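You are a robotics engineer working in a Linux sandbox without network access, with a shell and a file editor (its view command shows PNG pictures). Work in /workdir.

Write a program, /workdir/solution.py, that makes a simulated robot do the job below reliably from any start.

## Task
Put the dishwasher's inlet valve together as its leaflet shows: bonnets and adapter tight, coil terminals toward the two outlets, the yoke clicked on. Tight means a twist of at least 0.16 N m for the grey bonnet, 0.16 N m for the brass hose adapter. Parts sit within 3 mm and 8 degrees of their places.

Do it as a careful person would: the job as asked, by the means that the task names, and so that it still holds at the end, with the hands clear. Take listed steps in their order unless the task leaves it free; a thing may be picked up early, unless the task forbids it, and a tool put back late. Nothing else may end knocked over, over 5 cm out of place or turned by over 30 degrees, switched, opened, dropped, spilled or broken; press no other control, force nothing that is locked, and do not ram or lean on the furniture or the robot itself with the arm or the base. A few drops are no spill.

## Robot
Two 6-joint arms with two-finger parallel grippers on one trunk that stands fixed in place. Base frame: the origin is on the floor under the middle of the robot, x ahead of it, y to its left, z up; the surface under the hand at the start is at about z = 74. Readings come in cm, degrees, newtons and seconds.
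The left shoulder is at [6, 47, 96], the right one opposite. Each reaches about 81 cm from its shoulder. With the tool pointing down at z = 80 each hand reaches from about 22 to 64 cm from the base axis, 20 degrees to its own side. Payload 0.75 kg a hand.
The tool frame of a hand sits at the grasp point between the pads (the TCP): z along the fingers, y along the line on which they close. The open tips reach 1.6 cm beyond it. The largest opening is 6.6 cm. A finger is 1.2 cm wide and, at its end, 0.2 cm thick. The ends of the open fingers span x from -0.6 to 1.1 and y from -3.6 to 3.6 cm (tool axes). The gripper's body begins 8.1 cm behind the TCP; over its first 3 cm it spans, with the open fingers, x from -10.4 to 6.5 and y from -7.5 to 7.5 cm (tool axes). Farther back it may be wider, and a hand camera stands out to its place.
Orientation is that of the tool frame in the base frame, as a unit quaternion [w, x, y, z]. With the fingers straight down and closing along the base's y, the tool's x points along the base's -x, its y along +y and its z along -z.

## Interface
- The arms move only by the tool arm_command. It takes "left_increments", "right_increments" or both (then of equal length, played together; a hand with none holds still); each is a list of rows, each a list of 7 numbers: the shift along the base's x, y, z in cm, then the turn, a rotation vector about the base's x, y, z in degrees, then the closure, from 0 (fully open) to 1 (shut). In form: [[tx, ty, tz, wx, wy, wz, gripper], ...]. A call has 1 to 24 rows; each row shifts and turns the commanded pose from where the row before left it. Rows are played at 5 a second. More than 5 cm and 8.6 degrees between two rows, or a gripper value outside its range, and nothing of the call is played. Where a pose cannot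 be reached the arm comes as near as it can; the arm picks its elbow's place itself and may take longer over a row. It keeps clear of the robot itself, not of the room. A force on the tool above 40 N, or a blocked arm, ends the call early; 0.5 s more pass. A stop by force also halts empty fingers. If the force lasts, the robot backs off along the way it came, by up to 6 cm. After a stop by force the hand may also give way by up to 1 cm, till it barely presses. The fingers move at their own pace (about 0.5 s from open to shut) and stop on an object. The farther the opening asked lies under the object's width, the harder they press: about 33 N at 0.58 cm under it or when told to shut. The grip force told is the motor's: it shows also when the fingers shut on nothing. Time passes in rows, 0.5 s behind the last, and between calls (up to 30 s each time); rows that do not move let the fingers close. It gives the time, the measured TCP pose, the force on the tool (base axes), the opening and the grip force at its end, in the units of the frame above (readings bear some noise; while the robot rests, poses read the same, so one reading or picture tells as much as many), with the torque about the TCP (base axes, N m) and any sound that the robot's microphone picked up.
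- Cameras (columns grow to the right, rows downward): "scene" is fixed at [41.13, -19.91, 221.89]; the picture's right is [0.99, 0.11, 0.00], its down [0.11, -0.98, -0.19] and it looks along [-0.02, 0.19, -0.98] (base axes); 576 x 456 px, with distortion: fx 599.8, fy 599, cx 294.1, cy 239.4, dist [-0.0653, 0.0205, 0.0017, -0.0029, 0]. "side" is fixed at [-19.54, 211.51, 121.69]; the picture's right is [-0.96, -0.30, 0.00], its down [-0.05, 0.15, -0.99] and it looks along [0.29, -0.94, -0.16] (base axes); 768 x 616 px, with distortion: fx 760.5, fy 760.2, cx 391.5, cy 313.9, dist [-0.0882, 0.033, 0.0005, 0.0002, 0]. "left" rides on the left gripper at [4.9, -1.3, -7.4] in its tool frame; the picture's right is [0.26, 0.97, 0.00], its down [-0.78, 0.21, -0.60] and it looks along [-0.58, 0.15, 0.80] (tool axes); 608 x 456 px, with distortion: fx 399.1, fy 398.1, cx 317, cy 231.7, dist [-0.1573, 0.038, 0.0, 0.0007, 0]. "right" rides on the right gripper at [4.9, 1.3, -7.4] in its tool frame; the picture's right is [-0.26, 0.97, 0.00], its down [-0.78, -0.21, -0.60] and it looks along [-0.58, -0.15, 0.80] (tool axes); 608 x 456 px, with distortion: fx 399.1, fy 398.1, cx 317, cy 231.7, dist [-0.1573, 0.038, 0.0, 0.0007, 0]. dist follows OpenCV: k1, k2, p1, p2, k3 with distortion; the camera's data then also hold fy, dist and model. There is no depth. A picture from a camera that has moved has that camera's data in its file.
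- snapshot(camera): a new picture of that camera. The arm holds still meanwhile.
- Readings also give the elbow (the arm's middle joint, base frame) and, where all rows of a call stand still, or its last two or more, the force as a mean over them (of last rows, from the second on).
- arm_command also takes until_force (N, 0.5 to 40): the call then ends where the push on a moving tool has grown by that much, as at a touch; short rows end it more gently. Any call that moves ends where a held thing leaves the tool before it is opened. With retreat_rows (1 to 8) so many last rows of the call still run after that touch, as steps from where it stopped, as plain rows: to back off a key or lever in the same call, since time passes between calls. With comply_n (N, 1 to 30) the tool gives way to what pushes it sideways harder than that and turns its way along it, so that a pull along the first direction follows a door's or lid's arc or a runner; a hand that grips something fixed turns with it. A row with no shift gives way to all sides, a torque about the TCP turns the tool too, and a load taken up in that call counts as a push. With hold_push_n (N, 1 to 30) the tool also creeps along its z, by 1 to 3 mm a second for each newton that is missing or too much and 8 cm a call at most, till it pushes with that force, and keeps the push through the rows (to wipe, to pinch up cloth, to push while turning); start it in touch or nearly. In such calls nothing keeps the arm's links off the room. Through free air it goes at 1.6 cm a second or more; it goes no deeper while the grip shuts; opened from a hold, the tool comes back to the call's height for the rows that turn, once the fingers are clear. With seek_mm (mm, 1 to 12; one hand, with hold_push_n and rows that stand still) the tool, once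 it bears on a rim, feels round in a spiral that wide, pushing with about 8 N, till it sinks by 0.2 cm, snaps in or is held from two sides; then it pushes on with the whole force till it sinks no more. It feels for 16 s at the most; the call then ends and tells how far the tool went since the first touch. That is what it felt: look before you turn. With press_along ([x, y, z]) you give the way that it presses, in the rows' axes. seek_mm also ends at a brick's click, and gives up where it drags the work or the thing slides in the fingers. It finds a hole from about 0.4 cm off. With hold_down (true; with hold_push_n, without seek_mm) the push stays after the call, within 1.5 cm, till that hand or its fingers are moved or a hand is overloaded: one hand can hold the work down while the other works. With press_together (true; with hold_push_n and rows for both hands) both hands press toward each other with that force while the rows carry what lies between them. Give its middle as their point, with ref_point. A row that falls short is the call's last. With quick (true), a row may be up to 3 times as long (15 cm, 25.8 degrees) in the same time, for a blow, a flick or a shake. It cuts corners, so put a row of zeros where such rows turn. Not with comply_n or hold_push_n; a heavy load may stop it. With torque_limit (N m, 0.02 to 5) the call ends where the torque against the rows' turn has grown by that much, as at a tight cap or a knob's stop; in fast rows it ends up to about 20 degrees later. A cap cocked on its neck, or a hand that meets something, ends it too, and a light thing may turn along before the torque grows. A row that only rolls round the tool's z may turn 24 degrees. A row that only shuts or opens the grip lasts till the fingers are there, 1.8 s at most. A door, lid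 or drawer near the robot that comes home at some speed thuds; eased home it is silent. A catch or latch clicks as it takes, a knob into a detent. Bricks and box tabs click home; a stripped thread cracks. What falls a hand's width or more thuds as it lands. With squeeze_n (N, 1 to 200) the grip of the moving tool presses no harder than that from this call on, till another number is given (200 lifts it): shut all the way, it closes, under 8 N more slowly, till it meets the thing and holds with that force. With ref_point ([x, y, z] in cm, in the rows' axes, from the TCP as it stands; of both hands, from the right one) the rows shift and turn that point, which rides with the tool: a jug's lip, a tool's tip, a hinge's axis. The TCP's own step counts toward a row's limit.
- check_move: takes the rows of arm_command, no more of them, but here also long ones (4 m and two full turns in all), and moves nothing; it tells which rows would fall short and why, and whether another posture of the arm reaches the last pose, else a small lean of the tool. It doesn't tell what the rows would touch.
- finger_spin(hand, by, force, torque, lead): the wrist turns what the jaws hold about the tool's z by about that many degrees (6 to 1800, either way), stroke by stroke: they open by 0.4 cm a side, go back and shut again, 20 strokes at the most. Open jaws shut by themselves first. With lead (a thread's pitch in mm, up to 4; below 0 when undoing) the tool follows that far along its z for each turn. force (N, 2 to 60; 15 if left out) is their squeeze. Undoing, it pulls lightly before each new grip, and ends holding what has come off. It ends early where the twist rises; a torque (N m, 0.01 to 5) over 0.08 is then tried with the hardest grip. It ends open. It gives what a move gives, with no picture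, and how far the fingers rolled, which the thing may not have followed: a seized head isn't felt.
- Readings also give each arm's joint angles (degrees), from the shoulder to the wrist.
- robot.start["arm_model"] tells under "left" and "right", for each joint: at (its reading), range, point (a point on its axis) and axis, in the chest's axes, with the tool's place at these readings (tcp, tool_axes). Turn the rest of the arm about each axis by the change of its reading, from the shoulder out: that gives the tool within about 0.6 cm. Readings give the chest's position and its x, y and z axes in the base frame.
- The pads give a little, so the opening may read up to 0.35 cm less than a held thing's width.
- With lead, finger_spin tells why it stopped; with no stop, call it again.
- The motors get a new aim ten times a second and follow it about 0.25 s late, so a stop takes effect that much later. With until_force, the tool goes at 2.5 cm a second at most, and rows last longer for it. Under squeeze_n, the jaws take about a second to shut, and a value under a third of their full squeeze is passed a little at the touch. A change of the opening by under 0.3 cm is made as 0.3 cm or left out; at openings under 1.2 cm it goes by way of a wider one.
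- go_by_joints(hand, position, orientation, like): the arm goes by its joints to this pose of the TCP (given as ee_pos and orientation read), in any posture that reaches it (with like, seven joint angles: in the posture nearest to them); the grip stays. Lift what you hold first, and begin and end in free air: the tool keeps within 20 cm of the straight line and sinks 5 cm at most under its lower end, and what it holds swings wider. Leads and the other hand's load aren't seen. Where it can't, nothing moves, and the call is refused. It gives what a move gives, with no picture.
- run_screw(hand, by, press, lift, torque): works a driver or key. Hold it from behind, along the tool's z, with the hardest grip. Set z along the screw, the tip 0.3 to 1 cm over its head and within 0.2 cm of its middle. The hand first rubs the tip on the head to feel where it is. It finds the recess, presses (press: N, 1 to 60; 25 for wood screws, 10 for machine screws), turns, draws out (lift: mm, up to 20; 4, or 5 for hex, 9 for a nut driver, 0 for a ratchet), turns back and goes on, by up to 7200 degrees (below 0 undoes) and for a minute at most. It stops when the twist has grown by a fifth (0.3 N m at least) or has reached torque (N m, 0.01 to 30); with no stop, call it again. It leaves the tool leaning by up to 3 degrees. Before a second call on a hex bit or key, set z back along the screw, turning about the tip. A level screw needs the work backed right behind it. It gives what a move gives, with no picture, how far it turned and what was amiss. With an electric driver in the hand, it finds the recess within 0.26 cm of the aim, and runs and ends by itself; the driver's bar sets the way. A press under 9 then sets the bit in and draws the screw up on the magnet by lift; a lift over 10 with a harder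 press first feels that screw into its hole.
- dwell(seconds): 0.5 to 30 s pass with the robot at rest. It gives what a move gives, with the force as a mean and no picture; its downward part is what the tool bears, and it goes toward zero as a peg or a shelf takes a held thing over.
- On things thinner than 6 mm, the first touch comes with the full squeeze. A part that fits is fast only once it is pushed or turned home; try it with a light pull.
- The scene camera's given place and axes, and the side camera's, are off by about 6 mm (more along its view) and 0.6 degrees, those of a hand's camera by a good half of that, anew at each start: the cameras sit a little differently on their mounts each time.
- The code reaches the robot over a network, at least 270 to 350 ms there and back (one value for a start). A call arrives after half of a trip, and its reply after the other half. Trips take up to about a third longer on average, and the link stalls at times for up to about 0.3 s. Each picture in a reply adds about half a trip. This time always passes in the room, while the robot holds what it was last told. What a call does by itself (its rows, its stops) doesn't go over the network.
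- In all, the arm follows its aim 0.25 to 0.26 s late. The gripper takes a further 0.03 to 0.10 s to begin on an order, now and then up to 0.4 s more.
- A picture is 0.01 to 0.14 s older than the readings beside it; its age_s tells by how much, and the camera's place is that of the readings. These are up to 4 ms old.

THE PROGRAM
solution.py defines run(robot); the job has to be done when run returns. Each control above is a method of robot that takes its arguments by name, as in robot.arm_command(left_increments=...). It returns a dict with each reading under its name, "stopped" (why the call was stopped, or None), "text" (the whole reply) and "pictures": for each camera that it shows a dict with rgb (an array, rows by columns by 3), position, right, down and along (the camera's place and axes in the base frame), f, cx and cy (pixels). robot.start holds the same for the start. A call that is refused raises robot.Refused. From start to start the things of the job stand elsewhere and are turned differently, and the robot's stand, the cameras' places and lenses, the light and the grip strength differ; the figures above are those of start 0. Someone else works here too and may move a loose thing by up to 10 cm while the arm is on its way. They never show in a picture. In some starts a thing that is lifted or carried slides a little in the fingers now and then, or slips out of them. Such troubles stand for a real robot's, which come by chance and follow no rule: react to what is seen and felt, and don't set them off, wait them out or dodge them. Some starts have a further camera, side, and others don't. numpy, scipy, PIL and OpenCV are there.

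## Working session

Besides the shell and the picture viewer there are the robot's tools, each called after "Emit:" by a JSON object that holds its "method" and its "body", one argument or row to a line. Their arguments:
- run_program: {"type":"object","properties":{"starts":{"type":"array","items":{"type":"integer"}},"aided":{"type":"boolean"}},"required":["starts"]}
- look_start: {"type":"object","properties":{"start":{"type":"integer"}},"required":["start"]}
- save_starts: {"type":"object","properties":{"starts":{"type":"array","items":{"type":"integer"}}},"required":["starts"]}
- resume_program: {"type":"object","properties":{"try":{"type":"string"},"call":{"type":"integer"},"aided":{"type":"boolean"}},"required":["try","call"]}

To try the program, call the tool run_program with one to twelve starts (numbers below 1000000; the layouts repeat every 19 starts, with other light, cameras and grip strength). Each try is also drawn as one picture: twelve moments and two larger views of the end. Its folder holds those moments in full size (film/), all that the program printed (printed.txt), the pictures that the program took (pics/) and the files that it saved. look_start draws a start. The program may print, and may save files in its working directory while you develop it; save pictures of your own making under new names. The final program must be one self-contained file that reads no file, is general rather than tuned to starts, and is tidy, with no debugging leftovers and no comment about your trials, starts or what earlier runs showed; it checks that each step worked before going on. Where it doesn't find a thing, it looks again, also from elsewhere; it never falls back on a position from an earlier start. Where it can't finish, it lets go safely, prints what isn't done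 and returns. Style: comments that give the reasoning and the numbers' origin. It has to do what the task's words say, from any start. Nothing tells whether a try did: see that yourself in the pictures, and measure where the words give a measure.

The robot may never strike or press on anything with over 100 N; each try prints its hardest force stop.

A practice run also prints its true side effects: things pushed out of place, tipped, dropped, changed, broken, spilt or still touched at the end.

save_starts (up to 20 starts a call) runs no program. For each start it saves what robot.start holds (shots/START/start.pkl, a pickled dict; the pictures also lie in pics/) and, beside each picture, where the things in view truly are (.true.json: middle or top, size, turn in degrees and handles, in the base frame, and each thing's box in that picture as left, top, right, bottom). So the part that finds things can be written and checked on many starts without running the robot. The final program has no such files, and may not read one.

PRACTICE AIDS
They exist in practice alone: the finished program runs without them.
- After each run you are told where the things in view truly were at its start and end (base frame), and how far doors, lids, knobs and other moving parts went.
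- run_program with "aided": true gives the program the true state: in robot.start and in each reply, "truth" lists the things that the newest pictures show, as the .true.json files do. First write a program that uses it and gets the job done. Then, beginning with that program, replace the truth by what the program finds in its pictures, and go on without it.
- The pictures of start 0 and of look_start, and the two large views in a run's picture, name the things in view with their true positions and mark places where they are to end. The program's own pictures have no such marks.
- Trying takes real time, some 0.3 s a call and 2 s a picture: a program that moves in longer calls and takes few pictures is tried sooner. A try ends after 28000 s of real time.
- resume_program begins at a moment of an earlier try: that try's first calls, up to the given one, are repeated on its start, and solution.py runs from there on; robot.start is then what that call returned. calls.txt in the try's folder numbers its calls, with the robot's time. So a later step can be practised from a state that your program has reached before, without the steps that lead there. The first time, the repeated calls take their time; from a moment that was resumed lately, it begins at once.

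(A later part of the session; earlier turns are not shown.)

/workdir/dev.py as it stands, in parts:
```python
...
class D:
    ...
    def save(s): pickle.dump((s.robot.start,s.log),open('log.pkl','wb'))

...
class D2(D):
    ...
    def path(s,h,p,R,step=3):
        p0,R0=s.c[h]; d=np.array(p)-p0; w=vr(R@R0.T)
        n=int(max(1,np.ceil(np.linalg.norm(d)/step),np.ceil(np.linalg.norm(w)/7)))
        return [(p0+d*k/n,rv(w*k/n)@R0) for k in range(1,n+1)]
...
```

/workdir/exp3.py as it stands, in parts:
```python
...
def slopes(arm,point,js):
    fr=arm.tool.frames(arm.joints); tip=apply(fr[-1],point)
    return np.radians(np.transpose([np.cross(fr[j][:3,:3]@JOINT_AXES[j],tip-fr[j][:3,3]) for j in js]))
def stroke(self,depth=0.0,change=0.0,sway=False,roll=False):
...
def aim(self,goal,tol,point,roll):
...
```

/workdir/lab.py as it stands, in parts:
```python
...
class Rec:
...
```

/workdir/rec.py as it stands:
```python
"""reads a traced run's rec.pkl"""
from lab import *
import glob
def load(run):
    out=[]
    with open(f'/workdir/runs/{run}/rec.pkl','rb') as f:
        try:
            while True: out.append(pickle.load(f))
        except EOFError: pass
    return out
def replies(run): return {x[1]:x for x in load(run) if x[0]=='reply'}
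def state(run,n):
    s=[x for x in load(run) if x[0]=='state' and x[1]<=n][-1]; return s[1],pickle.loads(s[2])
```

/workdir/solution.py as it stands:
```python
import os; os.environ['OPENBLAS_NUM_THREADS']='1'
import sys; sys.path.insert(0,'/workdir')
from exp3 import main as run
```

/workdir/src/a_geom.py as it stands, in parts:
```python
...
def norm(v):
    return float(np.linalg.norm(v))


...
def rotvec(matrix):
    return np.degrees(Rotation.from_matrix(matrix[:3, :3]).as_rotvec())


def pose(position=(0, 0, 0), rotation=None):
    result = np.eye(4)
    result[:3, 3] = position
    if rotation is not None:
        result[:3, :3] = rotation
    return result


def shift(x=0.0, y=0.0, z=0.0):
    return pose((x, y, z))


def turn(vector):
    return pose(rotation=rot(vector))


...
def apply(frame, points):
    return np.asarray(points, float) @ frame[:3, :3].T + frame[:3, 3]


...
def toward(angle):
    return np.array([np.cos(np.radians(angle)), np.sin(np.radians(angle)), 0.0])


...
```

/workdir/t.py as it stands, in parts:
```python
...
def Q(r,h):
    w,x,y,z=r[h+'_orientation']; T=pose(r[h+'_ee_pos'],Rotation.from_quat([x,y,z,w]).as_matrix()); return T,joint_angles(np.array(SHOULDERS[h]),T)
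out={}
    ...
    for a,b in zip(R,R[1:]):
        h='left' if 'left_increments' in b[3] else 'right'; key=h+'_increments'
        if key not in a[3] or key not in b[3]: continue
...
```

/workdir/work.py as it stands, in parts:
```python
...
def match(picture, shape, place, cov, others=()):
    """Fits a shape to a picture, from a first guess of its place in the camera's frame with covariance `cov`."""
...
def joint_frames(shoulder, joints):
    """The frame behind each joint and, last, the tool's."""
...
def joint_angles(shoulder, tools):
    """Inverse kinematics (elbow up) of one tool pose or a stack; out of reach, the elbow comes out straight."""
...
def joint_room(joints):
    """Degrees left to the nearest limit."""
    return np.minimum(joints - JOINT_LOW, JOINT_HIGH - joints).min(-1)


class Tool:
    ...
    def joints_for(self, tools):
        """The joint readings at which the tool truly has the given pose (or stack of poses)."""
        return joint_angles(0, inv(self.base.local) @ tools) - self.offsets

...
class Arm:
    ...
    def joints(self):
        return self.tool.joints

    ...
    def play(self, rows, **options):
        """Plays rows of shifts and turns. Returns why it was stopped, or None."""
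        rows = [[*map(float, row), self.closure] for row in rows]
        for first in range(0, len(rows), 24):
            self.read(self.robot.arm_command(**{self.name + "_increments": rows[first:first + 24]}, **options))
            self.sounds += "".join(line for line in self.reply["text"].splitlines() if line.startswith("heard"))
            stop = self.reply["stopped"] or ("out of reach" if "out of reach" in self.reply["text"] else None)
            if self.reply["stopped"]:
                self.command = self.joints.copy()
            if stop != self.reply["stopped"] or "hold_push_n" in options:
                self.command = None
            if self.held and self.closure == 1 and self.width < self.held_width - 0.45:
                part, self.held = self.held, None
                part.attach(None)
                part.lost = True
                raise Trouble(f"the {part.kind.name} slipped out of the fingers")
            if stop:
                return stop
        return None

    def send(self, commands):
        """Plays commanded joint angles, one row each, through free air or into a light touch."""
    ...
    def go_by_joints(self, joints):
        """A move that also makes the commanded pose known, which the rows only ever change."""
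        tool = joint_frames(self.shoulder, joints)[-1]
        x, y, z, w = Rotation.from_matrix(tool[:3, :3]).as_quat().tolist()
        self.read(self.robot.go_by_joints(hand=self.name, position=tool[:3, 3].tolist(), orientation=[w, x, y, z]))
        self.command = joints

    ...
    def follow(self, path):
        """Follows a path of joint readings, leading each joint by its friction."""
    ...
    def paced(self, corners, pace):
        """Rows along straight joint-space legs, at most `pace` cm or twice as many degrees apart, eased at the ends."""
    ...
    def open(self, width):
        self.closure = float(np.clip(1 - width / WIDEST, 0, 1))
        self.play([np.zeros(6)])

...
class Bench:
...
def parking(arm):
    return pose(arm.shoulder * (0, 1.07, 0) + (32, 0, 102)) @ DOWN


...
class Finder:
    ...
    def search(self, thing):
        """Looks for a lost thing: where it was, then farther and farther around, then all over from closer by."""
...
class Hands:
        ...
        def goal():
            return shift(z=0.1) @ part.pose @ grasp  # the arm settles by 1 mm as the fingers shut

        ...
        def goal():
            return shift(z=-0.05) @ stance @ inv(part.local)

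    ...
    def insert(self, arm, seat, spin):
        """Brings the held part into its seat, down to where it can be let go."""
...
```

```bash
cd /workdir; for s in 10 18 27 25; do grep -E "^T |^   S|^   back|^!!" runs/041_start$s/log.txt; done
```

```text
T bonnet v0 calls 17 [0.7 0.2] z 3.38 F [ 0.2 -0.4  7.2] | true [-3.04  0.09  6.5 ] t1 y-45 body[43.7, 18.4] -93.0
   S0.12 [2.6 0.5] z 3.32 F [-1.5  1.2  6.4] | true [-2.93 -0.01  6.4 ] t4 y-43 body[43.7, 18.4] -93.0
   S0.2 [ 1.4 -0.7] z 3.31 F [ 1.3 -2.4  7.6] | true [-2.83 -0.    6.4 ] t5 y-42 body[43.6, 18.6] -93.0
   back [-3.1 -7.5] z 3.26 F [ 2.2 -0.5 -1.7] | true [-3.1   0.05  6.4 ] t3 y141 body[43.2, 18.6] -90.0
T bonnet v1 calls 3 [ 0.6 -0.3] z 3.10 F [-0.3 -0.2  3. ] | true [-3.    0.05  6.2 ] t0 y-39 body[43.2, 18.6] -90.0
   back [ 3.7 -4.2] z 3.24 F [ 3.7 -1.4 -4.4] | true [-3.05 -0.14  6.2 ] t2 y-36 body[39.9, 24.7] 92.0
T bonnet v0 calls 17 [-0.   0.8] z 3.14 F [ 0.5 -1.2  6.1] | true [-3.    0.05  6.2 ] t0 y141 body[45.2, 14.1] -90.0
   back [-1.7 -5.9] z 3.13 F [-0.5  0.4 -3.7] | true [-3.   -0.05  6.2 ] t0 y144 body[42.0, 20.3] 90.0
T bonnet v0 calls 7 [ 0.7 -0.2] z 3.41 F [-0.4  0.7  9. ] | true [-2.97  0.    6.5 ] t0 y13 body[36.5, 7.5] 3.0
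   S0.12 [ 1.1 -0.6] z 3.39 F [-3.9  4.1  5. ] | true [-2.97  0.    6.5 ] t0 y13 body[36.5, 7.5] 3.0
   S0.2 [-0.9  1.7] z 3.06 F [-2.1  3.5  3.9] | true [-3.05 -0.04  6.2 ] t0 y15 body[36.4, 7.7] 2.0
   back [-4.8  4.1] z 3.08 F [ 3.8 -5.  -2. ] | true [-3.05 -0.04  6.2 ] t0 y16 body[30.1, 4.9] -178.0
T bonnet v0 calls 3 [ 0.3 -0.1] z 3.09 F [0.4 1.8 7.6] | true [-3.05 -0.04  6.2 ] t0 y54 body[35.5, -8.9] 2.0
   back [-4. -6.] z 3.15 F [ 0.5  0.4 -4.2] | true [-2.98 -0.1   6.2 ] t1 y58 body[29.3, -12.5] -177.0
```

```bash
cd /workdir; cat > exp4.py <<'E'
"""experiment: aiming variants in free air, by readings"""
from exp3 import *
def onward(self,depth,pace=.4):
    end=joint_frames(self.shoulder,self.command)[-1]
    heights=[*np.arange(.2-depth,-.1,pace)[::-1],*[-depth]*3]
    self.send(list(joint_angles(self.shoulder,np.array([shift(z=h)@end for h in heights]))))
def aim2(self,goal,tol,point,roll,count=6):
    for attempt in range(count):
        miss,askew=apply(goal,point)-apply(self.pose,point),norm(rotvec(goal@inv(self.pose)))
        if attempt and norm(miss[:2])<tol and abs(miss[2])<.15 and askew<1.5: return
        aside=abs(miss@toward(self.joints[0]+90))
        if aside>.2 or askew>1.5 or norm(miss)>.6:
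            change=self.tool.joints_for(shift(z=.3*(norm(miss)>1))@(goal if askew>.7 else pose(miss)@self.pose))-self.joints
            stroke(self,0,change,True,roll)
        else:
            change=np.zeros(6); change[1:4]=np.linalg.solve(slopes(self,point,(1,2,3)),miss)*(1 if norm(miss)>.25 else .6)
            stroke(self,0,change,False,roll)
def main(robot):
    R=Rec(robot); rng=np.random.default_rng(int(robot.start['left_ee_pos'][0]*100)); out=[]
    try:
        bench=Bench(R); point=np.array([0,0,4.5])
        for arm in bench.arms.values(): arm.go_by_joints(arm.tool.joints_for(parking(arm)))
        for arm,n in zip(bench.arms.values(),(9,4)):
            s=np.sign(arm.shoulder[1])
            for k in range(n):
                tilt=30*(k%3==2); h=-s*rng.uniform(20,55); p=arm.shoulder*(1,1,0)+toward(h)*(rng.uniform(38,54)+tilt/4)+92*Z
                T=pose(p)@turn((h+rng.normal(0,20))*Z)@turn(-tilt*Y)@DOWN@turn(rng.uniform(-90,90)*Z)
                if joint_room(arm.tool.joints_for(T))<3: continue
                for v in rng.permutation(5):
                    depth=(1.0,2.6)[k%2]
                    arm.follow(arm.paced([arm.joints,arm.tool.joints_for(shift(*rng.normal(0,2.5,2),6)@T),arm.tool.joints_for(shift(z=3)@T)],2.2)); n0=R.n
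                    if v==0:
                        for a in range(3):
                            arm.aim(T,.035*(1+a/5))
                            if norm((T-arm.pose)[:2,3])<.035*(1.5+a/4): break
                    else: aim2(arm,T,.05,point,v in(2,4),10)
                    e0=apply(arm.pose,point)-apply(T,point); d=depth+e0[2]
                    if v>2: onward(arm,d)
                    else: stroke(arm,d,0,False,v==2)
                    e=apply(arm.pose,point)-apply(T,point)+depth*Z; M=np.array([toward(arm.joints[0]),toward(arm.joints[0]+90),Z])
                    out.append([v,s,tilt,depth,R.n-n0,*M@e0,*M@e,norm(rotvec(T@inv(arm.pose)))])
            arm.follow(arm.paced([arm.joints,arm.tool.joints_for(parking(arm))],3))
    except Exception: builtins.print(traceback.format_exc()[-900:])
    np.save('out.npy',out); builtins.print('calls',R.n)
E
sed -i 's/exp3/exp4/' solution.py; python3 -c "import exp4"
```

```text
(no output)
```

Emit:
{"method": "run_program", "body": {
  "starts": [27,25,10],
  "aided": true
}}

```text
start 27: the program ran to its end; ended at 2338 s after 587 calls; force stops 0; side effects: none; picture: runs/042_start27/film.png
truly, at the start (base frame, cm): inlet valve body middle [51.2, 8.8, 76.5], turned 4.0 degrees; red diaphragm middle [60.6, 31.8, 74.8], turned 97.0 degrees; steel plunger middle [33.8, 27.2, 76.0], turned -24.0 degrees; blue coil middle [35.7, -16.5, 75.5], turned -55.0 degrees; red diaphragm middle [48.8, 19.7, 74.8], turned -27.0 degrees; steel plunger middle [28.1, 14.6, 76.0], turned 43.0 degrees; orange coil middle [53.4, -10.5, 75.5], turned 126.0 degrees; green flow restrictor middle [38.6, 17.2, 74.6], turned -140.0 degrees; yellow strainer middle [38.7, -10.7, 75.0], turned 111.0 degrees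; grey bonnet middle [58.6, 25.0, 75.7], turned 97.0 degrees; grey bonnet middle [50.8, 27.1, 75.7], turned -161.0 degrees; black yoke middle [54.6, -18.8, 75.0], turned -30.0 degrees; brass hose adapter middle [38.6, -5.5, 75.9], turned 14.0 degrees; brown starter box inner wall middle [41.1, -26.8, 74.1], turned to 0.0 degrees (shut 90.0, open 0.0); plunger block middle [44.3, 27.1, 74.8], turned -93.0 degrees; brown starter box wall top middle [41.1, -29.3, 74.1], turned to -0.0 degrees (shut 90.0, open 0.0)
truly, at the end (base frame, cm): inlet valve body middle [51.2, 8.8, 76.5], turned 4.0 degrees; red diaphragm middle [60.6, 31.8, 74.8], turned 97.0 degrees; steel plunger middle [33.8, 27.2, 76.0], turned -24.0 degrees; blue coil middle [35.7, -16.5, 75.5], turned -55.0 degrees; red diaphragm middle [48.8, 19.7, 74.8], turned -27.0 degrees; steel plunger middle [28.1, 14.6, 76.0], turned 43.0 degrees; orange coil middle [53.4, -10.5, 75.5], turned 126.0 degrees; green flow restrictor middle [38.6, 17.2, 74.6], turned -140.0 degrees; yellow strainer middle [38.7, -10.7, 75.0], turned 111.0 degrees; grey bonnet middle [58.6, 25.0, 75.7], turned 97.0 degrees; grey bonnet middle [50.8, 27.1, 75.7], turned -161.0 degrees; black yoke middle [54.6, -18.8, 75.0], turned -30.0 degrees; brass hose adapter middle [38.6, -5.5, 75.9], turned 14.0 degrees; brown starter box right back ear middle [29.7, -50.7, 74.1], turned to 0.0 degrees (shut 90.0, open 0.0); brown starter box right side middle [29.7, -41.3, 74.1], turned to 0.0 degrees (shut 90.0, open 0.0); brown starter box back wall middle [41.1, -50.7, 74.1], turned to -0.0 degrees (shut 90.0, open 0.0)
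truly, parts that move: brown starter box inner wall turns from 90 (shut) to 0 (open) degrees: 0 at the start, 0 to 0 on the way, 0 at the end; brown starter box wall top turns from 90 (shut) to 0 (open) degrees: -0 at the start, -0 to -0 on the way, -0 at the end; brown starter box right front ear turns from 90 (shut) to 0 (open) degrees: -0 at the start, -0 to -0 on the way, -0 at the end; brown starter box right back ear turns from 90 (shut) to 0 (open) degrees: 0 at the start, 0 to 0 on the way, 0 at the end; brown starter box right side turns from 90 (shut) to 0 (open) degrees: 0 at the start, 0 to 0 on the way, 0 at the end; brown starter box back wall turns from 90 (shut) to 0 (open) degrees: -0 at the start, -0 to -0 on the way, -0 at the end; brown starter box front wall turns from 90 (shut) to 0 (open) degrees: -0 at the start, -0 to -0 on the way, -0 at the end; brown starter box left front ear turns from 90 (shut) to 0 (open) degrees: -0 at the start, -0 to -0 on the way, -0 at the end
calls 587

start 25: the program ran to its end; ended at 1831 s after 466 calls; force stops 0; side effects: none; picture: runs/042_start25/film.png
truly, at the start (base frame, cm): inlet valve body middle [54.7, 2.6, 76.5], turned 2.0 degrees; red diaphragm middle [59.0, 17.7, 74.8], turned 56.0 degrees; steel plunger middle [55.0, 37.6, 76.0], turned 25.0 degrees; blue coil middle [30.5, -12.8, 75.5], turned 110.0 degrees; red diaphragm middle [57.6, 32.4, 74.8], turned 16.0 degrees; steel plunger middle [43.8, 12.8, 76.0], turned -105.0 degrees; orange coil middle [40.3, 1.1, 75.5], turned 15.0 degrees; green flow restrictor middle [39.2, 21.3, 74.6], turned 78.0 degrees; yellow strainer middle [34.8, 20.8, 75.0], turned 87.0 degrees; grey bonnet middle [32.3, 6.0, 75.7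], turned 5.0 degrees; grey bonnet middle [43.9, 33.3, 75.7], turned -97.0 degrees; black yoke middle [58.5, -12.6, 75.0], turned 140.0 degrees; brass hose adapter middle [52.6, 15.8, 75.9], turned 3.0 degrees; plunger block middle [35.9, 28.7, 74.8], turned -109.0 degrees; brown starter box right front ear middle [29.7, -26.7, 74.1], turned to -0.0 degrees (shut 90.0, open 0.0); brown starter box inner wall middle [41.1, -21.8, 74.1], turned to 0.0 degrees (shut 90.0, open 0.0)
truly, at the end (base frame, cm): inlet valve body middle [54.7, 2.6, 76.5], turned 2.0 degrees; red diaphragm middle [59.0, 17.7, 74.8], turned 56.0 degrees; steel plunger middle [55.0, 37.6, 76.0], turned 25.0 degrees; blue coil middle [30.5, -12.8, 75.5], turned 110.0 degrees; red diaphragm middle [57.6, 32.4, 74.8], turned 16.0 degrees; steel plunger middle [43.8, 12.8, 76.0], turned -105.0 degrees; orange coil middle [40.3, 1.1, 75.5], turned 15.0 degrees; green flow restrictor middle [39.2, 21.3, 74.6], turned 78.0 degrees; yellow strainer middle [34.8, 20.8, 75.0], turned 87.0 degrees; grey bonnet middle [32.3, 6.0, 75.7], turned 5.0 degrees; grey bonnet middle [43.9, 33.3, 75.7], turned -97.0 degrees; black yoke middle [58.5, -12.6, 75.0], turned 140.0 degrees; brass hose adapter middle [52.6, 15.8, 75.9], turned 3.0 degrees; brown starter box right back ear middle [29.7, -45.7, 74.1], turned to 0.0 degrees (shut 90.0, open 0.0); brown starter box right lid wing middle [30.7, -54.9, 74.1], turned to 0.0 degrees (shut 90.0, open 0.0); brown starter box back wall middle [41.1, -45.8, 74.1], turned to -0.0 degrees (shut 90.0, open 0.0)
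truly, parts that move: brown starter box right front ear turns from 90 (shut) to 0 (open) degrees: -0 at the start, -0 to -0 on the way, -0 at the end; brown starter box inner wall turns from 90 (shut) to 0 (open) degrees: 0 at the start, 0 to 0 on the way, 0 at the end; brown starter box right back ear turns from 90 (shut) to 0 (open) degrees: 0 at the start, 0 to 0 on the way, 0 at the end; brown starter box right lid wing turns from 90 (shut) to 0 (open) degrees: 0 at the start, 0 to 0 on the way, 0 at the end; brown starter box back wall turns from 90 (shut) to 0 (open) degrees: -0 at the start, -0 to -0 on the way, -0 at the end; brown starter box wall top turns from 90 (shut) to 0 (open) degrees: -0 at the start, -0 to -0 on the way, -0 at the end; brown starter box front wall turns from 90 (shut) to 0 (open) degrees: -0 at the start, -0 to -0 on the way, -0 at the end; brown starter box left front ear turns from 90 (shut) to 0 (open) degrees: -0 at the start, -0 to -0 on the way, -0 at the end
calls 466

start 10: the program ran to its end; ended at 1823 s after 463 calls; force stops 0; side effects: none; picture: runs/042_start10/film.png
truly, at the start (base frame, cm): inlet valve body middle [43.7, 18.4, 76.5], turned -93.0 degrees; red diaphragm middle [51.7, 1.9, 74.8], turned 60.0 degrees; steel plunger middle [55.6, 6.1, 76.0], turned 74.0 degrees; blue coil middle [31.9, -13.9, 75.5], turned -100.0 degrees; red diaphragm middle [32.0, 20.3, 74.8], turned 101.0 degrees; steel plunger middle [27.9, 26.9, 76.0], turned -25.0 degrees; orange coil middle [32.1, -1.7, 75.5], turned -63.0 degrees; green flow restrictor middle [33.8, 13.6, 74.6], turned -18.0 degrees; yellow strainer middle [38.3, 0.4, 75.0], turned -166.0 degrees; grey bonnet middle [55.1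, 17.6, 75.7], turned 123.0 degrees; grey bonnet middle [56.3, 32.6, 75.7], turned 80.0 degrees; black yoke middle [53.4, -13.4, 75.0], turned -163.0 degrees; brass hose adapter middle [45.8, 3.2, 75.9], turned -98.0 degrees; brown starter box inner wall middle [41.1, -21.8, 74.1], turned to 0.0 degrees (shut 90.0, open 0.0); brown starter box wall top middle [41.1, -24.3, 74.1], turned to -0.0 degrees (shut 90.0, open 0.0); brown starter box front wall middle [41.1, -26.9, 74.1], turned to -0.0 degrees (shut 90.0, open 0.0)
truly, at the end (base frame, cm): inlet valve body middle [43.7, 18.4, 76.5], turned -93.0 degrees; red diaphragm middle [51.7, 1.9, 74.8], turned 60.0 degrees; steel plunger middle [55.6, 6.1, 76.0], turned 74.0 degrees; blue coil middle [31.9, -13.9, 75.5], turned -100.0 degrees; red diaphragm middle [32.0, 20.3, 74.8], turned 101.0 degrees; steel plunger middle [27.9, 26.9, 76.0], turned -25.0 degrees; orange coil middle [32.1, -1.7, 75.5], turned -63.0 degrees; green flow restrictor middle [33.8, 13.6, 74.6], turned -18.0 degrees; yellow strainer middle [38.3, 0.4, 75.0], turned -166.0 degrees; grey bonnet middle [55.1, 17.6, 75.7], turned 123.0 degrees; grey bonnet middle [56.3, 32.6, 75.7], turned 80.0 degrees; black yoke middle [53.4, -13.4, 75.0], turned -163.0 degrees; brass hose adapter middle [45.8, 3.2, 75.9], turned -98.0 degrees; brown starter box right lid wing middle [30.7, -54.9, 74.1], turned to 0.0 degrees (shut 90.0, open 0.0); brown starter box right back ear middle [29.7, -45.7, 74.1], turned to 0.0 degrees (shut 90.0, open 0.0); brown starter box back wall middle [41.1, -45.8, 74.1], turned to -0.0 degrees (shut 90.0, open 0.0)
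truly, parts that move: brown starter box inner wall turns from 90 (shut) to 0 (open) degrees: 0 at the start, 0 to 0 on the way, 0 at the end; brown starter box wall top turns from 90 (shut) to 0 (open) degrees: -0 at the start, -0 to -0 on the way, -0 at the end; brown starter box front wall turns from 90 (shut) to 0 (open) degrees: -0 at the start, -0 to -0 on the way, -0 at the end; brown starter box right back ear turns from 90 (shut) to 0 (open) degrees: 0 at the start, 0 to 0 on the way, 0 at the end; brown starter box right lid wing turns from 90 (shut) to 0 (open) degrees: 0 at the start, 0 to 0 on the way, 0 at the end; brown starter box back wall turns from 90 (shut) to 0 (open) degrees: -0 at the start, -0 to -0 on the way, -0 at the end; brown starter box left front ear turns from 90 (shut) to 0 (open) degrees: -0 at the start, -0 to -0 on the way, -0 at the end; brown starter box right front ear turns from 90 (shut) to 0 (open) degrees: -0 at the start, -0 to -0 on the way, -0 at the end
calls 463
```

```bash
cd /workdir; python3 - <<'E'
import numpy as np,glob
np.set_printoptions(precision=2,suppress=True,linewidth=170)
D=np.concatenate([np.load(f) for f in sorted(glob.glob('runs/042_*/out.npy'))]); print(D.shape)
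for name,m in (('plumb',D[:,2]==0),('tilt',D[:,2]>0),('d1',D[:,3]==1),('d2.6',D[:,3]>2)):
  for v in range(5):
    E=D[m&(D[:,0]==v)]; l=np.linalg.norm(E[:,8:10],axis=1)*10
    print(name,v,len(E),'calls %.1f'%E[:,4].mean(),'aim rms',10*np.sqrt((E[:,5:8]**2).mean(0)),'end mean',10*E[:,8:11].mean(0),'sd',10*E[:,8:11].std(0),'lat med %.2f p<.6 %.2f p<1 %.2f'%(np.median(l),(l<.6).mean(),(l<1).mean()),'askew %.1f'%E[:,11].mean())
E
```

```text
(195, 12)
plumb 0 27 calls 6.9 aim rms [0.44 0.36 0.68] end mean [-0.03  0.15  0.35] sd [0.62 0.37 0.8 ] lat med 0.54 p<.6 0.59 p<1 0.85 askew 0.3
plumb 1 27 calls 5.9 aim rms [0.24 0.25 0.57] end mean [-0.2   0.19  0.33] sd [0.64 0.27 1.2 ] lat med 0.57 p<.6 0.56 p<1 0.85 askew 0.4
plumb 2 27 calls 5.9 aim rms [0.31 0.47 0.71] end mean [0.32 0.35 1.02] sd [0.59 0.67 1.73] lat med 0.90 p<.6 0.33 p<1 0.56 askew 0.5
plumb 3 27 calls 5.6 aim rms [0.37 0.29 0.72] end mean [-0.33  0.16  0.62] sd [0.6  0.33 1.68] lat med 0.51 p<.6 0.59 p<1 0.81 askew 0.5
plumb 4 27 calls 6.4 aim rms [0.24 0.32 0.67] end mean [-0.16  0.07  0.41] sd [0.48 0.33 1.18] lat med 0.50 p<.6 0.63 p<1 0.93 askew 0.5
tilt 0 12 calls 9.8 aim rms [0.48 0.36 0.9 ] end mean [-0.07 -0.03  0.24] sd [0.47 0.36 0.79] lat med 0.54 p<.6 0.50 p<1 1.00 askew 0.3
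tilt 1 12 calls 7.0 aim rms [0.24 0.21 0.57] end mean [-0.3   0.07  0.26] sd [0.37 0.28 1.44] lat med 0.50 p<.6 0.67 p<1 0.92 askew 0.5
tilt 2 12 calls 8.4 aim rms [0.33 0.78 0.66] end mean [0.21 0.37 0.06] sd [0.47 1.07 0.8 ] lat med 0.86 p<.6 0.25 p<1 0.58 askew 0.6
tilt 3 12 calls 7.2 aim rms [0.44 0.35 0.95] end mean [ 0.05 -0.05  0.15] sd [0.66 0.45 0.88] lat med 0.58 p<.6 0.50 p<1 0.75 askew 0.4
tilt 4 12 calls 6.3 aim rms [0.31 0.46 0.82] end mean [ 0.13 -0.15  0.22] sd [0.46 0.41 1.15] lat med 0.40 p<.6 0.83 p<1 0.92 askew 0.4
d1 0 21 calls 8.4 aim rms [0.47 0.44 0.87] end mean [-0.18  0.06  0.26] sd [0.42 0.45 0.9 ] lat med 0.44 p<.6 0.62 p<1 0.95 askew 0.3
d1 1 21 calls 6.5 aim rms [0.24 0.26 0.54] end mean [-0.18  0.16  0.41] sd [0.4  0.32 1.36] lat med 0.48 p<.6 0.71 p<1 0.95 askew 0.4
d1 2 21 calls 7.4 aim rms [0.33 0.6  0.79] end mean [0.41 0.22 0.58] sd [0.55 0.94 1.3 ] lat med 1.10 p<.6 0.33 p<1 0.48 askew 0.6
d1 3 21 calls 6.4 aim rms [0.42 0.36 0.9 ] end mean [-0.21  0.07  0.29] sd [0.65 0.42 0.88] lat med 0.62 p<.6 0.48 p<1 0.76 askew 0.5
d1 4 21 calls 7.0 aim rms [0.28 0.42 0.74] end mean [ 0.   -0.02  0.25] sd [0.4  0.41 1.05] lat med 0.40 p<.6 0.81 p<1 0.95 askew 0.5
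d2.6 0 18 calls 6.9 aim rms [0.43 0.23 0.6 ] end mean [0.13 0.14 0.39] sd [0.68 0.26 0.67] lat med 0.60 p<.6 0.50 p<1 0.83 askew 0.4
d2.6 1 18 calls 5.9 aim rms [0.24 0.21 0.59] end mean [-0.3   0.14  0.19] sd [0.72 0.21 1.17] lat med 0.67 p<.6 0.44 p<1 0.78 askew 0.5
d2.6 2 18 calls 5.9 aim rms [0.31 0.56 0.56] end mean [0.14 0.52 0.89] sd [0.53 0.59 1.82] lat med 0.83 p<.6 0.28 p<1 0.67 askew 0.5
d2.6 3 18 calls 5.8 aim rms [0.36 0.24 0.66] end mean [-0.21  0.13  0.69] sd [0.63 0.34 1.96] lat med 0.50 p<.6 0.67 p<1 0.83 askew 0.5
d2.6 4 18 calls 5.6 aim rms [0.25 0.29 0.7 ] end mean [-0.15  0.02  0.47] sd [0.56 0.32 1.29] lat med 0.57 p<.6 0.56 p<1 0.89 askew 0.4
```

```bash
cd /workdir; python3 - <<'E'
import numpy as np,glob
np.set_printoptions(precision=2,suppress=True,linewidth=170)
for f in sorted(glob.glob('runs/042_*/out.npy')):
    D=np.load(f); 
    for i,r in enumerate(D):
        if abs(r[10])>.22 or np.linalg.norm(r[8:10])>.14: print(f[9:16],i,r[:5],10*r[5:8],10*r[8:11],r[11].round(1))
E
python3 - <<'E'
import sys; sys.path.insert(0,'/workdir')
from rec import *
R=replies('042_start27'); 
def Q(r,h):
    w,x,y,z=r[h+'_orientation']; T=pose(r[h+'_ee_pos'],Rotation.from_quat([x,y,z,w]).as_matrix()); return joint_angles(np.array(SHOULDERS[h]),T)
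prev=None;c=0
for n in sorted(R):
    _,_,name,k,r=R[n]
    if name!='arm_command': continue
    h='left' if 'left_increments' in k else 'right'; rows=np.array(k[h+'_increments']); s=rows.sum(0)
    if prev and prev[0]==h and len(rows) in (14,19) and norm(s[:3])<.3 and abs(r[h+'_ee_pos'][2]-prev[1][2]-s[2])>.35 and c<14:
        c+=1; print(n,h[0],len(rows),s[:3],np.array(r[h+'_ee_pos'])-prev[1],Q(r,h)-prev[2],prev[3],r[h+'_force'],round(r['t']-prev[4],1))
    prev=(h,np.array(r[h+'_ee_pos']),Q(r,h),r[h+'_force'],r['t'])
E
```

```text
start10 10 [ 2.  1. 30.  1. 11.] [-0.46  1.86  0.1 ] [-0.73  1.86 -1.2 ] 0.6
start10 19 [3.  1.  0.  2.6 4. ] [-0.33 -0.22  0.1 ] [-1.63 -0.24 -0.7 ] 0.5
start10 62 [ 4.  -1.   0.   2.6  4. ] [ 0.05 -0.03 -1.2 ] [0.34 0.09 2.3 ] 0.4
start10 64 [ 2.  -1.   0.   2.6 11. ] [-0.45  1.76  0.6 ] [-0.9   1.71 -0.1 ] 0.1
start25 1 [ 2.  1.  0.  1. 11.] [0.73 1.24 1.3 ] [0.63 1.4  0.6 ] 0.5
start25 9 [4.  1.  0.  2.6 4. ] [ 0.13 -0.33 -0.7 ] [ 0.67 -0.19  4.5 ] 0.7
start25 10 [ 1.  1. 30.  1.  9.] [-0.23  0.43 -1.16] [0.22 0.58 2.8 ] 0.4
start25 43 [ 2.  1. 30.  1.  7.] [0.09 0.05 0.12] [0.43 1.78 0.08] 0.5
start25 56 [ 1. -1. 30.  1. 10.] [-0.29  0.13  0.12] [0.27 0.17 3.44] 0.2
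start25 63 [ 2.  -1.   0.   2.6  4. ] [-0.27  0.08 -0.8 ] [0.32 0.77 2.8 ] 0.3
start27 1 [2. 1. 0. 1. 6.] [-0.08 -0.    1.4 ] [1.16 0.3  4.4 ] 0.7
start27 2 [0. 1. 0. 1. 6.] [-0.46 -0.48 -1.7 ] [ 0.22 -0.27  2.8 ] 0.2
start27 4 [ 3.  1.  0.  1. 11.] [-0.23  0.68 -2.  ] [-1.27  0.94 -0.2 ] 0.3
start27 6 [3.  1.  0.  2.6 8. ] [ 0.27  0.15 -1.5 ] [1.22 0.48 8.1 ] 0.6
start27 9 [ 2.   1.   0.   2.6 11. ] [-0.81 -0.15  0.  ] [0.91 1.42 7.11] 1.1
start27 16 [1.  1.  0.  2.6 9. ] [ 0.01 -0.02  0.1 ] [ 1.65  0.2  -1.4 ] 0.8
start27 20 [2. 1. 0. 1. 8.] [ 0.2  -0.05 -0.1 ] [0.09 1.33 3.  ] 0.4
start27 31 [ 4.  1.  0.  1. 11.] [-0.2  -1.01 -0.2 ] [ 0.66 -0.62  2.2 ] 0.5
start27 32 [1. 1. 0. 1. 7.] [0.05 0.17 0.1 ] [-0.22  0.1   3.2 ] 0.5
start27 34 [ 0.  1.  0.  1. 16.] [-1.45 -1.5  -1.6 ] [-1.25 -1.28  0.5 ] 0.2
start27 40 [ 2.  1. 30.  1. 11.] [-0.34  0.33 -1.94] [ 0.66 -1.47  1.98] 0.2
start27 41 [ 3.  1. 30.  1.  8.] [-0.26 -0.32 -1.19] [-0.98 -0.41  2.24] 0.9
start27 43 [ 4.  1. 30.  1. 11.] [-0.6  -1.26 -1.19] [ 0.87 -1.3   3.31] 0.3
start27 45 [ 2. -1.  0.  1.  5.] [ 0.32  0.17 -0.7 ] [ 1.5  -0.23  1.1 ] 0.7
start27 55 [ 2. -1. 30.  1. 11.] [ 0.3  -0.95  0.64] [ 0.53 -1.95 -0.05] 0.8
start27 59 [ 3. -1. 30.  1. 11.] [ 1.11 -0.13 -2.54] [ 1.72 -0.3   0.81] 0.3
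start27 63 [ 2.  -1.   0.   2.6  8. ] [ 0.06 -0.36 -0.4 ] [0.79 0.48 2.6 ] 0.2
11 l 14 [ 0.02 -0.06  0.03] [ 0.2  -0.09  0.43] [ 0.04  0.12 -1.05 -0.07  0.57  0.05] [7.0, -3.5, 1.3] [4.0, -1.4, 2.4] 3.8
34 l 14 [ 0.05 -0.04  0.01] [ 0.27 -0.11  0.65] [ 0.06 -0.   -1.24 -0.08  0.63  0.17] [8.6, -5.1, 1.2] [3.7, -1.9, 1.9] 3.7
37 l 14 [-0.08  0.01  0.04] [-0.19  0.05 -0.36] [ 0.    0.04  0.62 -0.13 -0.19  0.02] [0.4, 0.0, 3.2] [5.3, -2.8, 1.7] 3.7
65 l 14 [-0.05  0.06 -0.02] [-0.21  0.12 -0.51] [ 0.01  0.01  0.97  0.1  -0.5  -0.01] [1.5, -0.9, 2.9] [4.7, -1.2, 2.2] 3.7
316 l 19 [-0.06 -0.04 -0.02] [-0.25 -0.03 -0.4 ] [-0.29  0.04  0.72  0.15 -0.55 -0.18] [0.9, 0.0, 2.9] [3.3, -2.8, 2.1] 4.6
369 l 14 [ 0.02 -0.04  0.07] [ 0.2  -0.12  0.55] [-0.   -0.11 -0.72  0.32  0.37 -0.35] [2.9, -4.3, 1.0] [1.9, -0.5, 3.1] 3.7
394 l 14 [0.08 0.01 0.07] [ 0.22 -0.05  0.43] [-0.01 -0.04 -0.66  0.58  0.42 -0.02] [-0.1, -1.1, 3.3] [1.3, -1.3, 3.0] 3.7
415 l 14 [-0.02  0.02  0.07] [-0.07  0.11 -0.32] [ 0.03  0.08  0.38 -0.08 -0.16  0.17] [0.8, -0.7, 3.2] [2.2, -1.2, 2.5] 3.7
559 r 14 [-0.05 -0.    0.04] [-0.14 -0.09 -0.4 ] [ 0.08 -0.06  0.88 -0.22 -0.68  0.13] [-2.6, -0.8, 0.7] [3.9, 3.8, 2.3] 3.6
```

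```bash
cd /workdir
python3 - <<'E'
import re,glob,numpy as np
for f in sorted(glob.glob('runs/03[69]_*/log.txt')):
    held=None; prev=None
    for l in open(f):
        m=re.match(r' \[\d+\] gripped (.*?) (left|right)',l)
        if m: held=m[1]; prev=None
        if re.search('inserted|\] set down|slipped|slid body',l): held=None
        m=re.match(r'  \[(\d+)\] (.*?) (True|False|None) (.*?) d \[(.*?)\] (?:err\[(.*?)\] tilt (\S+))?',l)
        if m and held and m[2]==held and int(m[1])<1400:
            d=np.array(m[5].split(),float); e=np.array(m[6].split(),float) if m[6] else np.zeros(3)
            if np.linalg.norm(d)>2.5 or m[3]!='True' or prev and abs(e[2]-prev[1][2])>2: print(f[5:-8],m[1],held,m[3],'prev',prev and prev[0],prev and prev[1][2],'|',re.sub(r'v\d.\d\d','',m[4]),'d',d,'ez',e[2],m[7])
            prev=(re.sub(r'v\d.\d\d','',m[4]),e)
E
```

```text
036_start1 111 bonnet True prev None None | s0.73 d [-0.5 -2.6 -1.7] ez -1.8 105/107
036_start1 124 bonnet True prev s0.65 -1.7 | s0.72 d [-16.1 -12.3  -0.2] ez -0.2 0/0
036_start1 225 adapter True prev s0.72 -0.5 | s0.76 d [ 6.4 10.5 -0. ] ez -0.0 0/0
036_start1 638 bonnet True prev s0.71 -0.3 | s0.85 d [ 17.9 -16.8  -0. ] ez -0.0 0/0
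036_start11 193 adapter True prev s0.68 -0.5 | s0.76 d [-7.3  3.5  0. ] ez 0.0 0/0
036_start11 453 bonnet True prev s0.66 -0.3 | s0.76 d [ 3.  23.4 -0.1] ez -0.1 0/0
036_start11 618 bonnet True prev None None | s0.65 d [-2.9  0.2  1.9] ez 1.2 110/110
036_start11 621 bonnet True prev s0.65 1.2 | s0.79 d [0.  0.  0.1] ez -1.1 18/18
036_start11 628 bonnet True prev s0.73 -0.2 | s0.64 d [-0.3 22.4 -0.1] ez -0.1 0/0
036_start11 761 blue coil True prev s0.63 0.2 | s0.61 s0.74 d [-0.1  0.2 -7.6] ez 0.3 1/1
036_start15 414 bonnet True prev s0.71 -0.3 | s0.84 d [-9.6 18.1 -0.2] ez -0.2 0/0
036_start15 585 bonnet True prev s0.58 s0.58 s0.58 1.5 | s0.57 s0.58 d [ 1.9 -2.5  0. ] ez 0.6 107/107
036_start15 612 bonnet True prev s0.72 -0.9 | s0.77 d [ 14.8 -17.8  -0.1] ez -0.1 0/0
036_start15 796 blue coil True prev s0.74 0.1 | s0.71 d [-0.1 -0.  -4.6] ez 0.3 2/1
036_start17 610 bonnet True prev s0.74 -0.7 | s0.83 d [ 10.3 -20.8  -0.1] ez -0.1 0/0
036_start17 751 bonnet True prev s0.68 0.2 | s0.78 d [-9.2 16.7 -0.1] ez -0.1 0/0
036_start17 890 orange coil True prev s0.76 0.3 | s0.70 d [ 0.2 -0.2 -3.6] ez 0.6 3/4
036_start2 402 plunger True prev None None | s0.55 s0.55 s0.33 d [ 0.3 -0.1 -2.6] ez -2.4 4/0
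036_start2 438 bonnet True prev s0.62 s0.62 s0.62 -1.2 | s0.73 d [-7.7 21.2 -0.1] ez -0.1 0/0
036_start2 542 bonnet True prev s0.72 -0.6 | s0.50 s0.70 d [-1.2 -0.3  2.5] ez 3.1 104/107
036_start2 560 bonnet True prev s0.73 1.0 | s0.63 d [-2.3 -2.   0.1] ez 0.7 107/107
036_start2 576 bonnet True prev None None | s0.76 d [ 1.9 -1.7 -0.8] ez 0.2 106/107
036_start2 587 bonnet True prev s0.70 -1.3 | s0.82 d [19.6  4.5 -0.1] ez -0.1 0/0
036_start2 714 blue coil True prev s0.69 -0.2 | s0.50 s0.71 d [ 0.1 -0.1 -5.1] ez -0.3 1/1
036_start2 766 orange coil True prev s0.61 s0.71 s0.71 -3.1 | s0.73 d [ 1.5 -0.1 -2.1] ez -3.0 90/89
036_start2 770 orange coil True prev s0.73 -3.0 | s0.75 d [-0.2 -0.  -0. ] ez -0.4 90/90
036_start2 775 orange coil True prev s0.75 -0.4 | s0.62 d [-2.7 -0.2  0.1] ez 0.2 90/90
036_start2 849 orange coil True prev s0.53 s0.53 s0.53 0.7 | s0.60 s0.60 s0.60 d [ 0.1  0.1 -0.1] ez 14.5 91/89
036_start2 860 orange coil True prev s0.62 15.2 | s0.55 s0.50 s0.51 d [ 0.9 -0.3  1.3] ez 7.6 90/90
036_start2 864 orange coil False prev s0.55 s0.50 s0.51 7.6 | s0.26 s0.29 s0.34 d [0. 0. 0.] ez 1.1 89/87
036_start2 1174 orange coil True prev s0.66 -0.1 | s0.39 s0.46 s0.46 d [ 1.7  0.5 -1.8] ez 6.3 89/88
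036_start2 1179 orange coil True prev s0.39 s0.46 s0.46 6.3 | s0.74 d [-2.2 -0.2  0. ] ez 0.2 90/90
036_start2 1312 orange coil False prev None None | s0.28 s0.38 s0.31 d [0. 0. 0.] ez 15.8 91/94
036_start3 478 plunger True prev None None | s0.57 s0.57 s0.57 d [ 1.9 -1.5  0.7] ez 0.2 3/0
036_start3 535 bonnet True prev s0.65 -0.6 | s0.75 d [-6.6 20.3 -0.1] ez -0.1 0/0
036_start3 677 bonnet True prev None None | s0.67 d [ 0.9 -1.1 -2.2] ez -0.2 107/108
036_start3 688 bonnet True prev s0.60 s0.61 s0.61 -0.5 | s0.86 d [-15.3 -10.   -0.1] ez -0.1 0/0
036_start4 230 adapter True prev s0.71 0.3 | s0.75 d [-2.5 -3.4  0. ] ez 0.0 0/0
036_start5 181 strainer True prev None None | s0.86 d [ 2.8 -1.4  0.1] ez 0.5 1/0
036_start5 669 bonnet True prev s0.54 s0.54 s0.64 0.7 | s0.70 d [11.9 10.6 -0.2] ez -0.2 0/0
036_start5 820 bonnet True prev s0.67 -0.3 | s0.78 d [  9.8 -20.5  -0.1] ez -0.1 0/0
036_start6 570 diaphragm True prev s0.62 s0.62 s0.62 -0.0 | s0.58 s0.69 s0.71 d [-0.7  0.2 11.8] ez 12.1 5/2
036_start6 576 diaphragm True prev s0.70 11.0 | s0.17 s0.54 s0.54 d [10.5  2.3  2. ] ez 0.3 92/92
036_start6 761 bonnet True prev s0.61 s0.61 s0.61 -0.9 | s0.66 d [11.2 19.9 -0.1] ez -0.1 0/0
036_start6 882 bonnet True prev s0.51 s0.49 s0.49 -0.4 | s0.77 d [-23.1  -0.3  -0.2] ez -0.2 0/0
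036_start7 304 diaphragm True prev None None | s0.79 d [-2.6  0.1 -0.1] ez -0.1 1/1
036_start7 447 bonnet True prev s0.59 s0.59 s0.59 -0.3 | s0.68 d [ 7.4 18.3 -0.1] ez -0.1 0/0
036_start7 592 bonnet True prev s0.67 -0.9 | s0.67 d [ -5.4 -18.2  -0.1] ez -0.1 0/0
036_start8 445 bonnet True prev s0.55 s0.55 s0.55 -0.7 | s0.88 d [ 12.1 -13.9  -0.1] ez -0.1 0/0
036_start8 582 bonnet True prev s0.59 s0.59 s0.59 -0.2 | s0.90 d [ 17.7 -13.3  -0.1] ez -0.1 0/0
036_start8 839 orange coil True prev s0.74 0.8 | s0.80 d [1.7 3.9 0.1] ez 0.1 0/0
036_start9 117 plunger False prev s0.53 s0.59 s0.50 -0.7 | s0.38 s0.38 d [0. 0. 0.] ez 0.0 0/0
036_start9 297 adapter True prev s0.66 0.0 | s0.74 d [-4.  -0.8  0. ] ez 0.0 0/0
036_start9 594 bonnet True prev s0.68 -0.9 | s0.75 d [-4.9 17.9 -0.1] ez -0.1 0/0
036_start9 710 bonnet True prev s0.62 s0.62 -0.8 | s0.69 d [-1.6  2.8  0.2] ez 0.7 107/107
036_start9 732 bonnet True prev s0.62 -0.3 | s0.69 d [-6.3 19.6 -0.1] ez -0.1 0/0
036_start9 911 blue coil True prev s0.63 0.5 | s0.75 d [-2.  -2.6 -0. ] ez 0.2 90/90
036_start9 1007 orange coil True prev s0.69 -0.2 | s0.75 d [-0.   0.  -2.6] ez 0.8 2/2
036_start9 1010 orange coil True prev s0.75 0.8 | s0.78 d [ 0.1  0.  -3.7] ez 0.8 1/0
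036_start9 1033 orange coil True prev s0.71 0.9 | s0.71 d [ 0.1 -0.2 -4.3] ez 0.3 0/0
036_start9 1075 yoke True prev s0.61 s0.62 s0.62 0.0 | s0.62 s0.61 s0.63 d [ 1.7  2.  -0.6] ez -1.2 0/0
039_start10 411 bonnet True prev s0.62 -1.0 | s0.83 d [  4.7 -16.4  -0.1] ez -0.1 0/0
039_start10 557 bonnet True prev s0.72 -1.0 | s0.78 d [ 6.9 19.7 -0.1] ez -0.1 0/0
039_start12 617 bonnet True prev s0.62 -0.9 | s0.70 d [ 8.6 16.9 -0.1] ez -0.1 0/0
039_start12 782 bonnet True prev s0.63 -1.4 | s0.78 d [ 7.7 20.8 -0.1] ez -0.1 0/0
039_start12 1113 yoke True prev s0.72 -0.8 | s0.68 d [-0.1 -0.6 -3. ] ez 1.2 5/2
039_start13 216 adapter True prev s0.72 -0.7 | s0.76 d [-2.5  0.6  0. ] ez 0.0 0/0
039_start13 499 bonnet True prev s0.65 1.2 | s0.63 d [ 0.1  0.  -0.1] ez -0.9 20/20
039_start13 509 bonnet True prev s0.55 s0.54 s0.54 -0.5 | s0.77 d [ -2.2 -24.1  -0.1] ez -0.1 0/0
039_start13 673 bonnet True prev s0.56 s0.56 s0.56 1.9 | s0.74 d [3.2 0.7 0. ] ez 0.6 107/107
039_start13 697 bonnet True prev s0.53 s0.53 s0.53 -1.4 | s0.80 d [ -5.7 -18.5  -0.1] ez -0.1 0/0
039_start14 310 adapter True prev s0.64 0.5 | s0.70 d [ 0.4 -8.2  0.1] ez 0.1 0/0
039_start14 627 bonnet True prev s0.62 s0.62 s0.62 -0.4 | s0.72 d [10.4 19.4 -0.1] ez -0.1 0/0
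039_start14 813 bonnet True prev s0.57 s0.57 s0.57 -0.5 | s0.80 d [  5.  -14.3  -0.1] ez -0.1 0/0
039_start16 184 adapter True prev s0.71 0.0 | s0.71 d [-4.1  0.9  0. ] ez 0.0 0/0
039_start16 456 bonnet True prev s0.65 0.0 | s0.87 d [ 11.5 -19.2  -0.1] ez -0.1 0/0
039_start16 569 bonnet True prev s0.69 -0.9 | s0.69 d [ 0.1 -0.  -0.1] ez 1.3 106/107
039_start16 597 bonnet True prev s0.60 s0.60 s0.60 -1.1 | s0.83 d [-4.2 16.4 -0.1] ez -0.1 0/0
039_start16 753 orange coil True prev s0.76 0.5 | s0.70 d [-0.1  0.1 -3.2] ez 0.3 4/5
039_start18 470 bonnet True prev s0.66 -0.7 | s0.82 d [-5.7 23.7 -0.1] ez -0.1 0/0
039_start18 614 bonnet True prev s0.72 -1.7 | s0.76 d [-0.2 -0.1 -0.1] ez 0.6 107/107
039_start18 663 bonnet True prev s0.63 -0.5 | s0.82 d [-4.  19.1 -0.1] ez -0.1 0/0
039_start18 802 blue coil True prev s0.65 -0.6 | s0.58 s0.67 s0.70 d [-0.2 -0.2 -0.9] ez 2.7 0/3
039_start19 395 bonnet True prev s0.57 s0.58 s0.57 0.4 | s0.80 d [10.9 12.3 -0.2] ez -0.2 0/0
039_start19 460 bonnet True prev None None | s0.40 s0.59 d [ 2.3 -0.9 -2. ] ez -1.5 0/0
039_start19 560 bonnet True prev s0.60 s0.60 -0.6 | s0.73 d [-2.5  0.3 -0.1] ez 0.5 107/107
039_start19 582 bonnet True prev s0.63 0.1 | s0.72 d [ 2.5 21.  -0.2] ez -0.2 0/0
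039_start19 664 bonnet True prev None None | s0.65 d [-0.6  0.2 -3. ] ez -2.0 0/0
039_start20 134 bonnet True prev s0.63 0.5 | s0.85 d [-16.  -14.4  -0.1] ez -0.1 0/0
039_start20 737 bonnet True prev s0.70 -0.6 | s0.72 d [ -8.9 -18.1  -0.2] ez -0.2 0/0
039_start20 889 blue coil True prev s0.59 s0.59 s0.59 0.8 | s0.63 d [ 0.7 -0.1 -2.9] ez -0.0 1/1
039_start22 478 bonnet True prev s0.72 -0.3 | s0.83 d [ 1.1 21.5 -0.1] ez -0.1 0/0
039_start22 600 bonnet True prev s0.70 -0.1 | s0.81 d [-5.4  5.8 -0.3] ez 0.3 107/107
039_start22 634 bonnet True prev s0.66 -0.7 | s0.89 d [-4.8 18.9 -0.1] ez -0.1 0/0
039_start25 125 orange coil True prev s0.69 -0.1 | s0.62 s0.56 s0.56 d [-0.1  0.1 -4.7] ez -0.6 3/4
039_start25 159 blue coil True prev s0.67 0.1 | s0.83 d [-1.1 -3.   0. ] ez 0.0 0/0
039_start25 471 diaphragm True prev s0.78 0.0 | s0.75 d [ 0.2 -0.3 -2.9] ez -0.6 1/1
039_start25 560 plunger True prev s0.66 -0.7 | s0.66 d [ 0.6 -0.6 -2. ] ez -3.5 3/0
039_start25 629 bonnet True prev s0.60 s0.60 s0.60 -0.7 | s0.83 d [-9.5 19.  -0.2] ez -0.2 0/0
039_start25 647 bonnet True prev s0.77 -0.5 | s0.49 s0.46 s0.51 d [ 0.7  0.1 -1.9] ez 4.3 2/1
039_start25 651 bonnet True prev s0.49 s0.46 s0.51 4.3 | s0.52 s0.73 d [-0.9 -0.  -5. ] ez -1.0 1/1
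039_start25 782 bonnet True prev s0.67 -0.3 | s0.79 d [ 8.2 13.4 -0.1] ez -0.1 0/0
039_start25 931 blue coil True prev s0.62 1.0 | s0.68 d [-0.1 -0.3 -3.4] ez 2.1 0/2
039_start25 998 orange coil True prev s0.72 0.4 | s0.74 d [-0.   0.1 -2.6] ez 0.4 1/0
039_start27 207 adapter True prev s0.69 -0.1 | s0.68 d [-2.9  5.5  0. ] ez 0.0 0/0
039_start27 479 diaphragm True prev s0.83 -0.6 | s0.69 d [ 0.1 -0.  -2.7] ez -0.6 0/0
039_start27 598 plunger True prev s0.61 s0.60 s0.65 1.0 | s0.57 s0.66 s0.69 d [  1.5  -0.8 -10.7] ez -10.1 7/0
039_start27 603 plunger True prev s0.57 s0.66 s0.69 -10.1 | s0.57 s0.57 s0.57 d [ 2.5 -1.6  1.1] ez -9.1 4/7
039_start27 648 bonnet True prev s0.66 -0.8 | s0.85 d [ 15.6 -15.6  -0.1] ez -0.1 0/0
039_start27 780 bonnet True prev s0.66 -0.6 | s0.88 d [ 18.7 -15.4  -0.1] ez -0.1 0/0
039_start27 968 orange coil True prev s0.74 0.6 | s0.80 d [-0.3 -0.2 -4. ] ez 0.6 2/3
039_start27 1003 orange coil True prev s0.70 0.6 | s0.67 d [-0.1 -0.2 -3. ] ez 0.2 4/2
039_start27 1041 yoke True prev s0.79 0.3 | s0.78 d [ 0.   0.  -2.7] ez 0.3 0/1
039_start36 467 bonnet True prev s0.68 0.3 | s0.67 d [-0.1  0.1 -1.4] ez -1.9 20/21
039_start36 476 bonnet True prev s0.64 -1.4 | s0.83 d [  6.1 -23.3  -0.2] ez -0.2 0/0
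039_start36 606 bonnet True prev s0.72 -1.0 | s0.75 d [-5.6 14.5 -0.1] ez -0.1 0/0<stdin>:7: SyntaxWarning: invalid escape sequence '\]'
```

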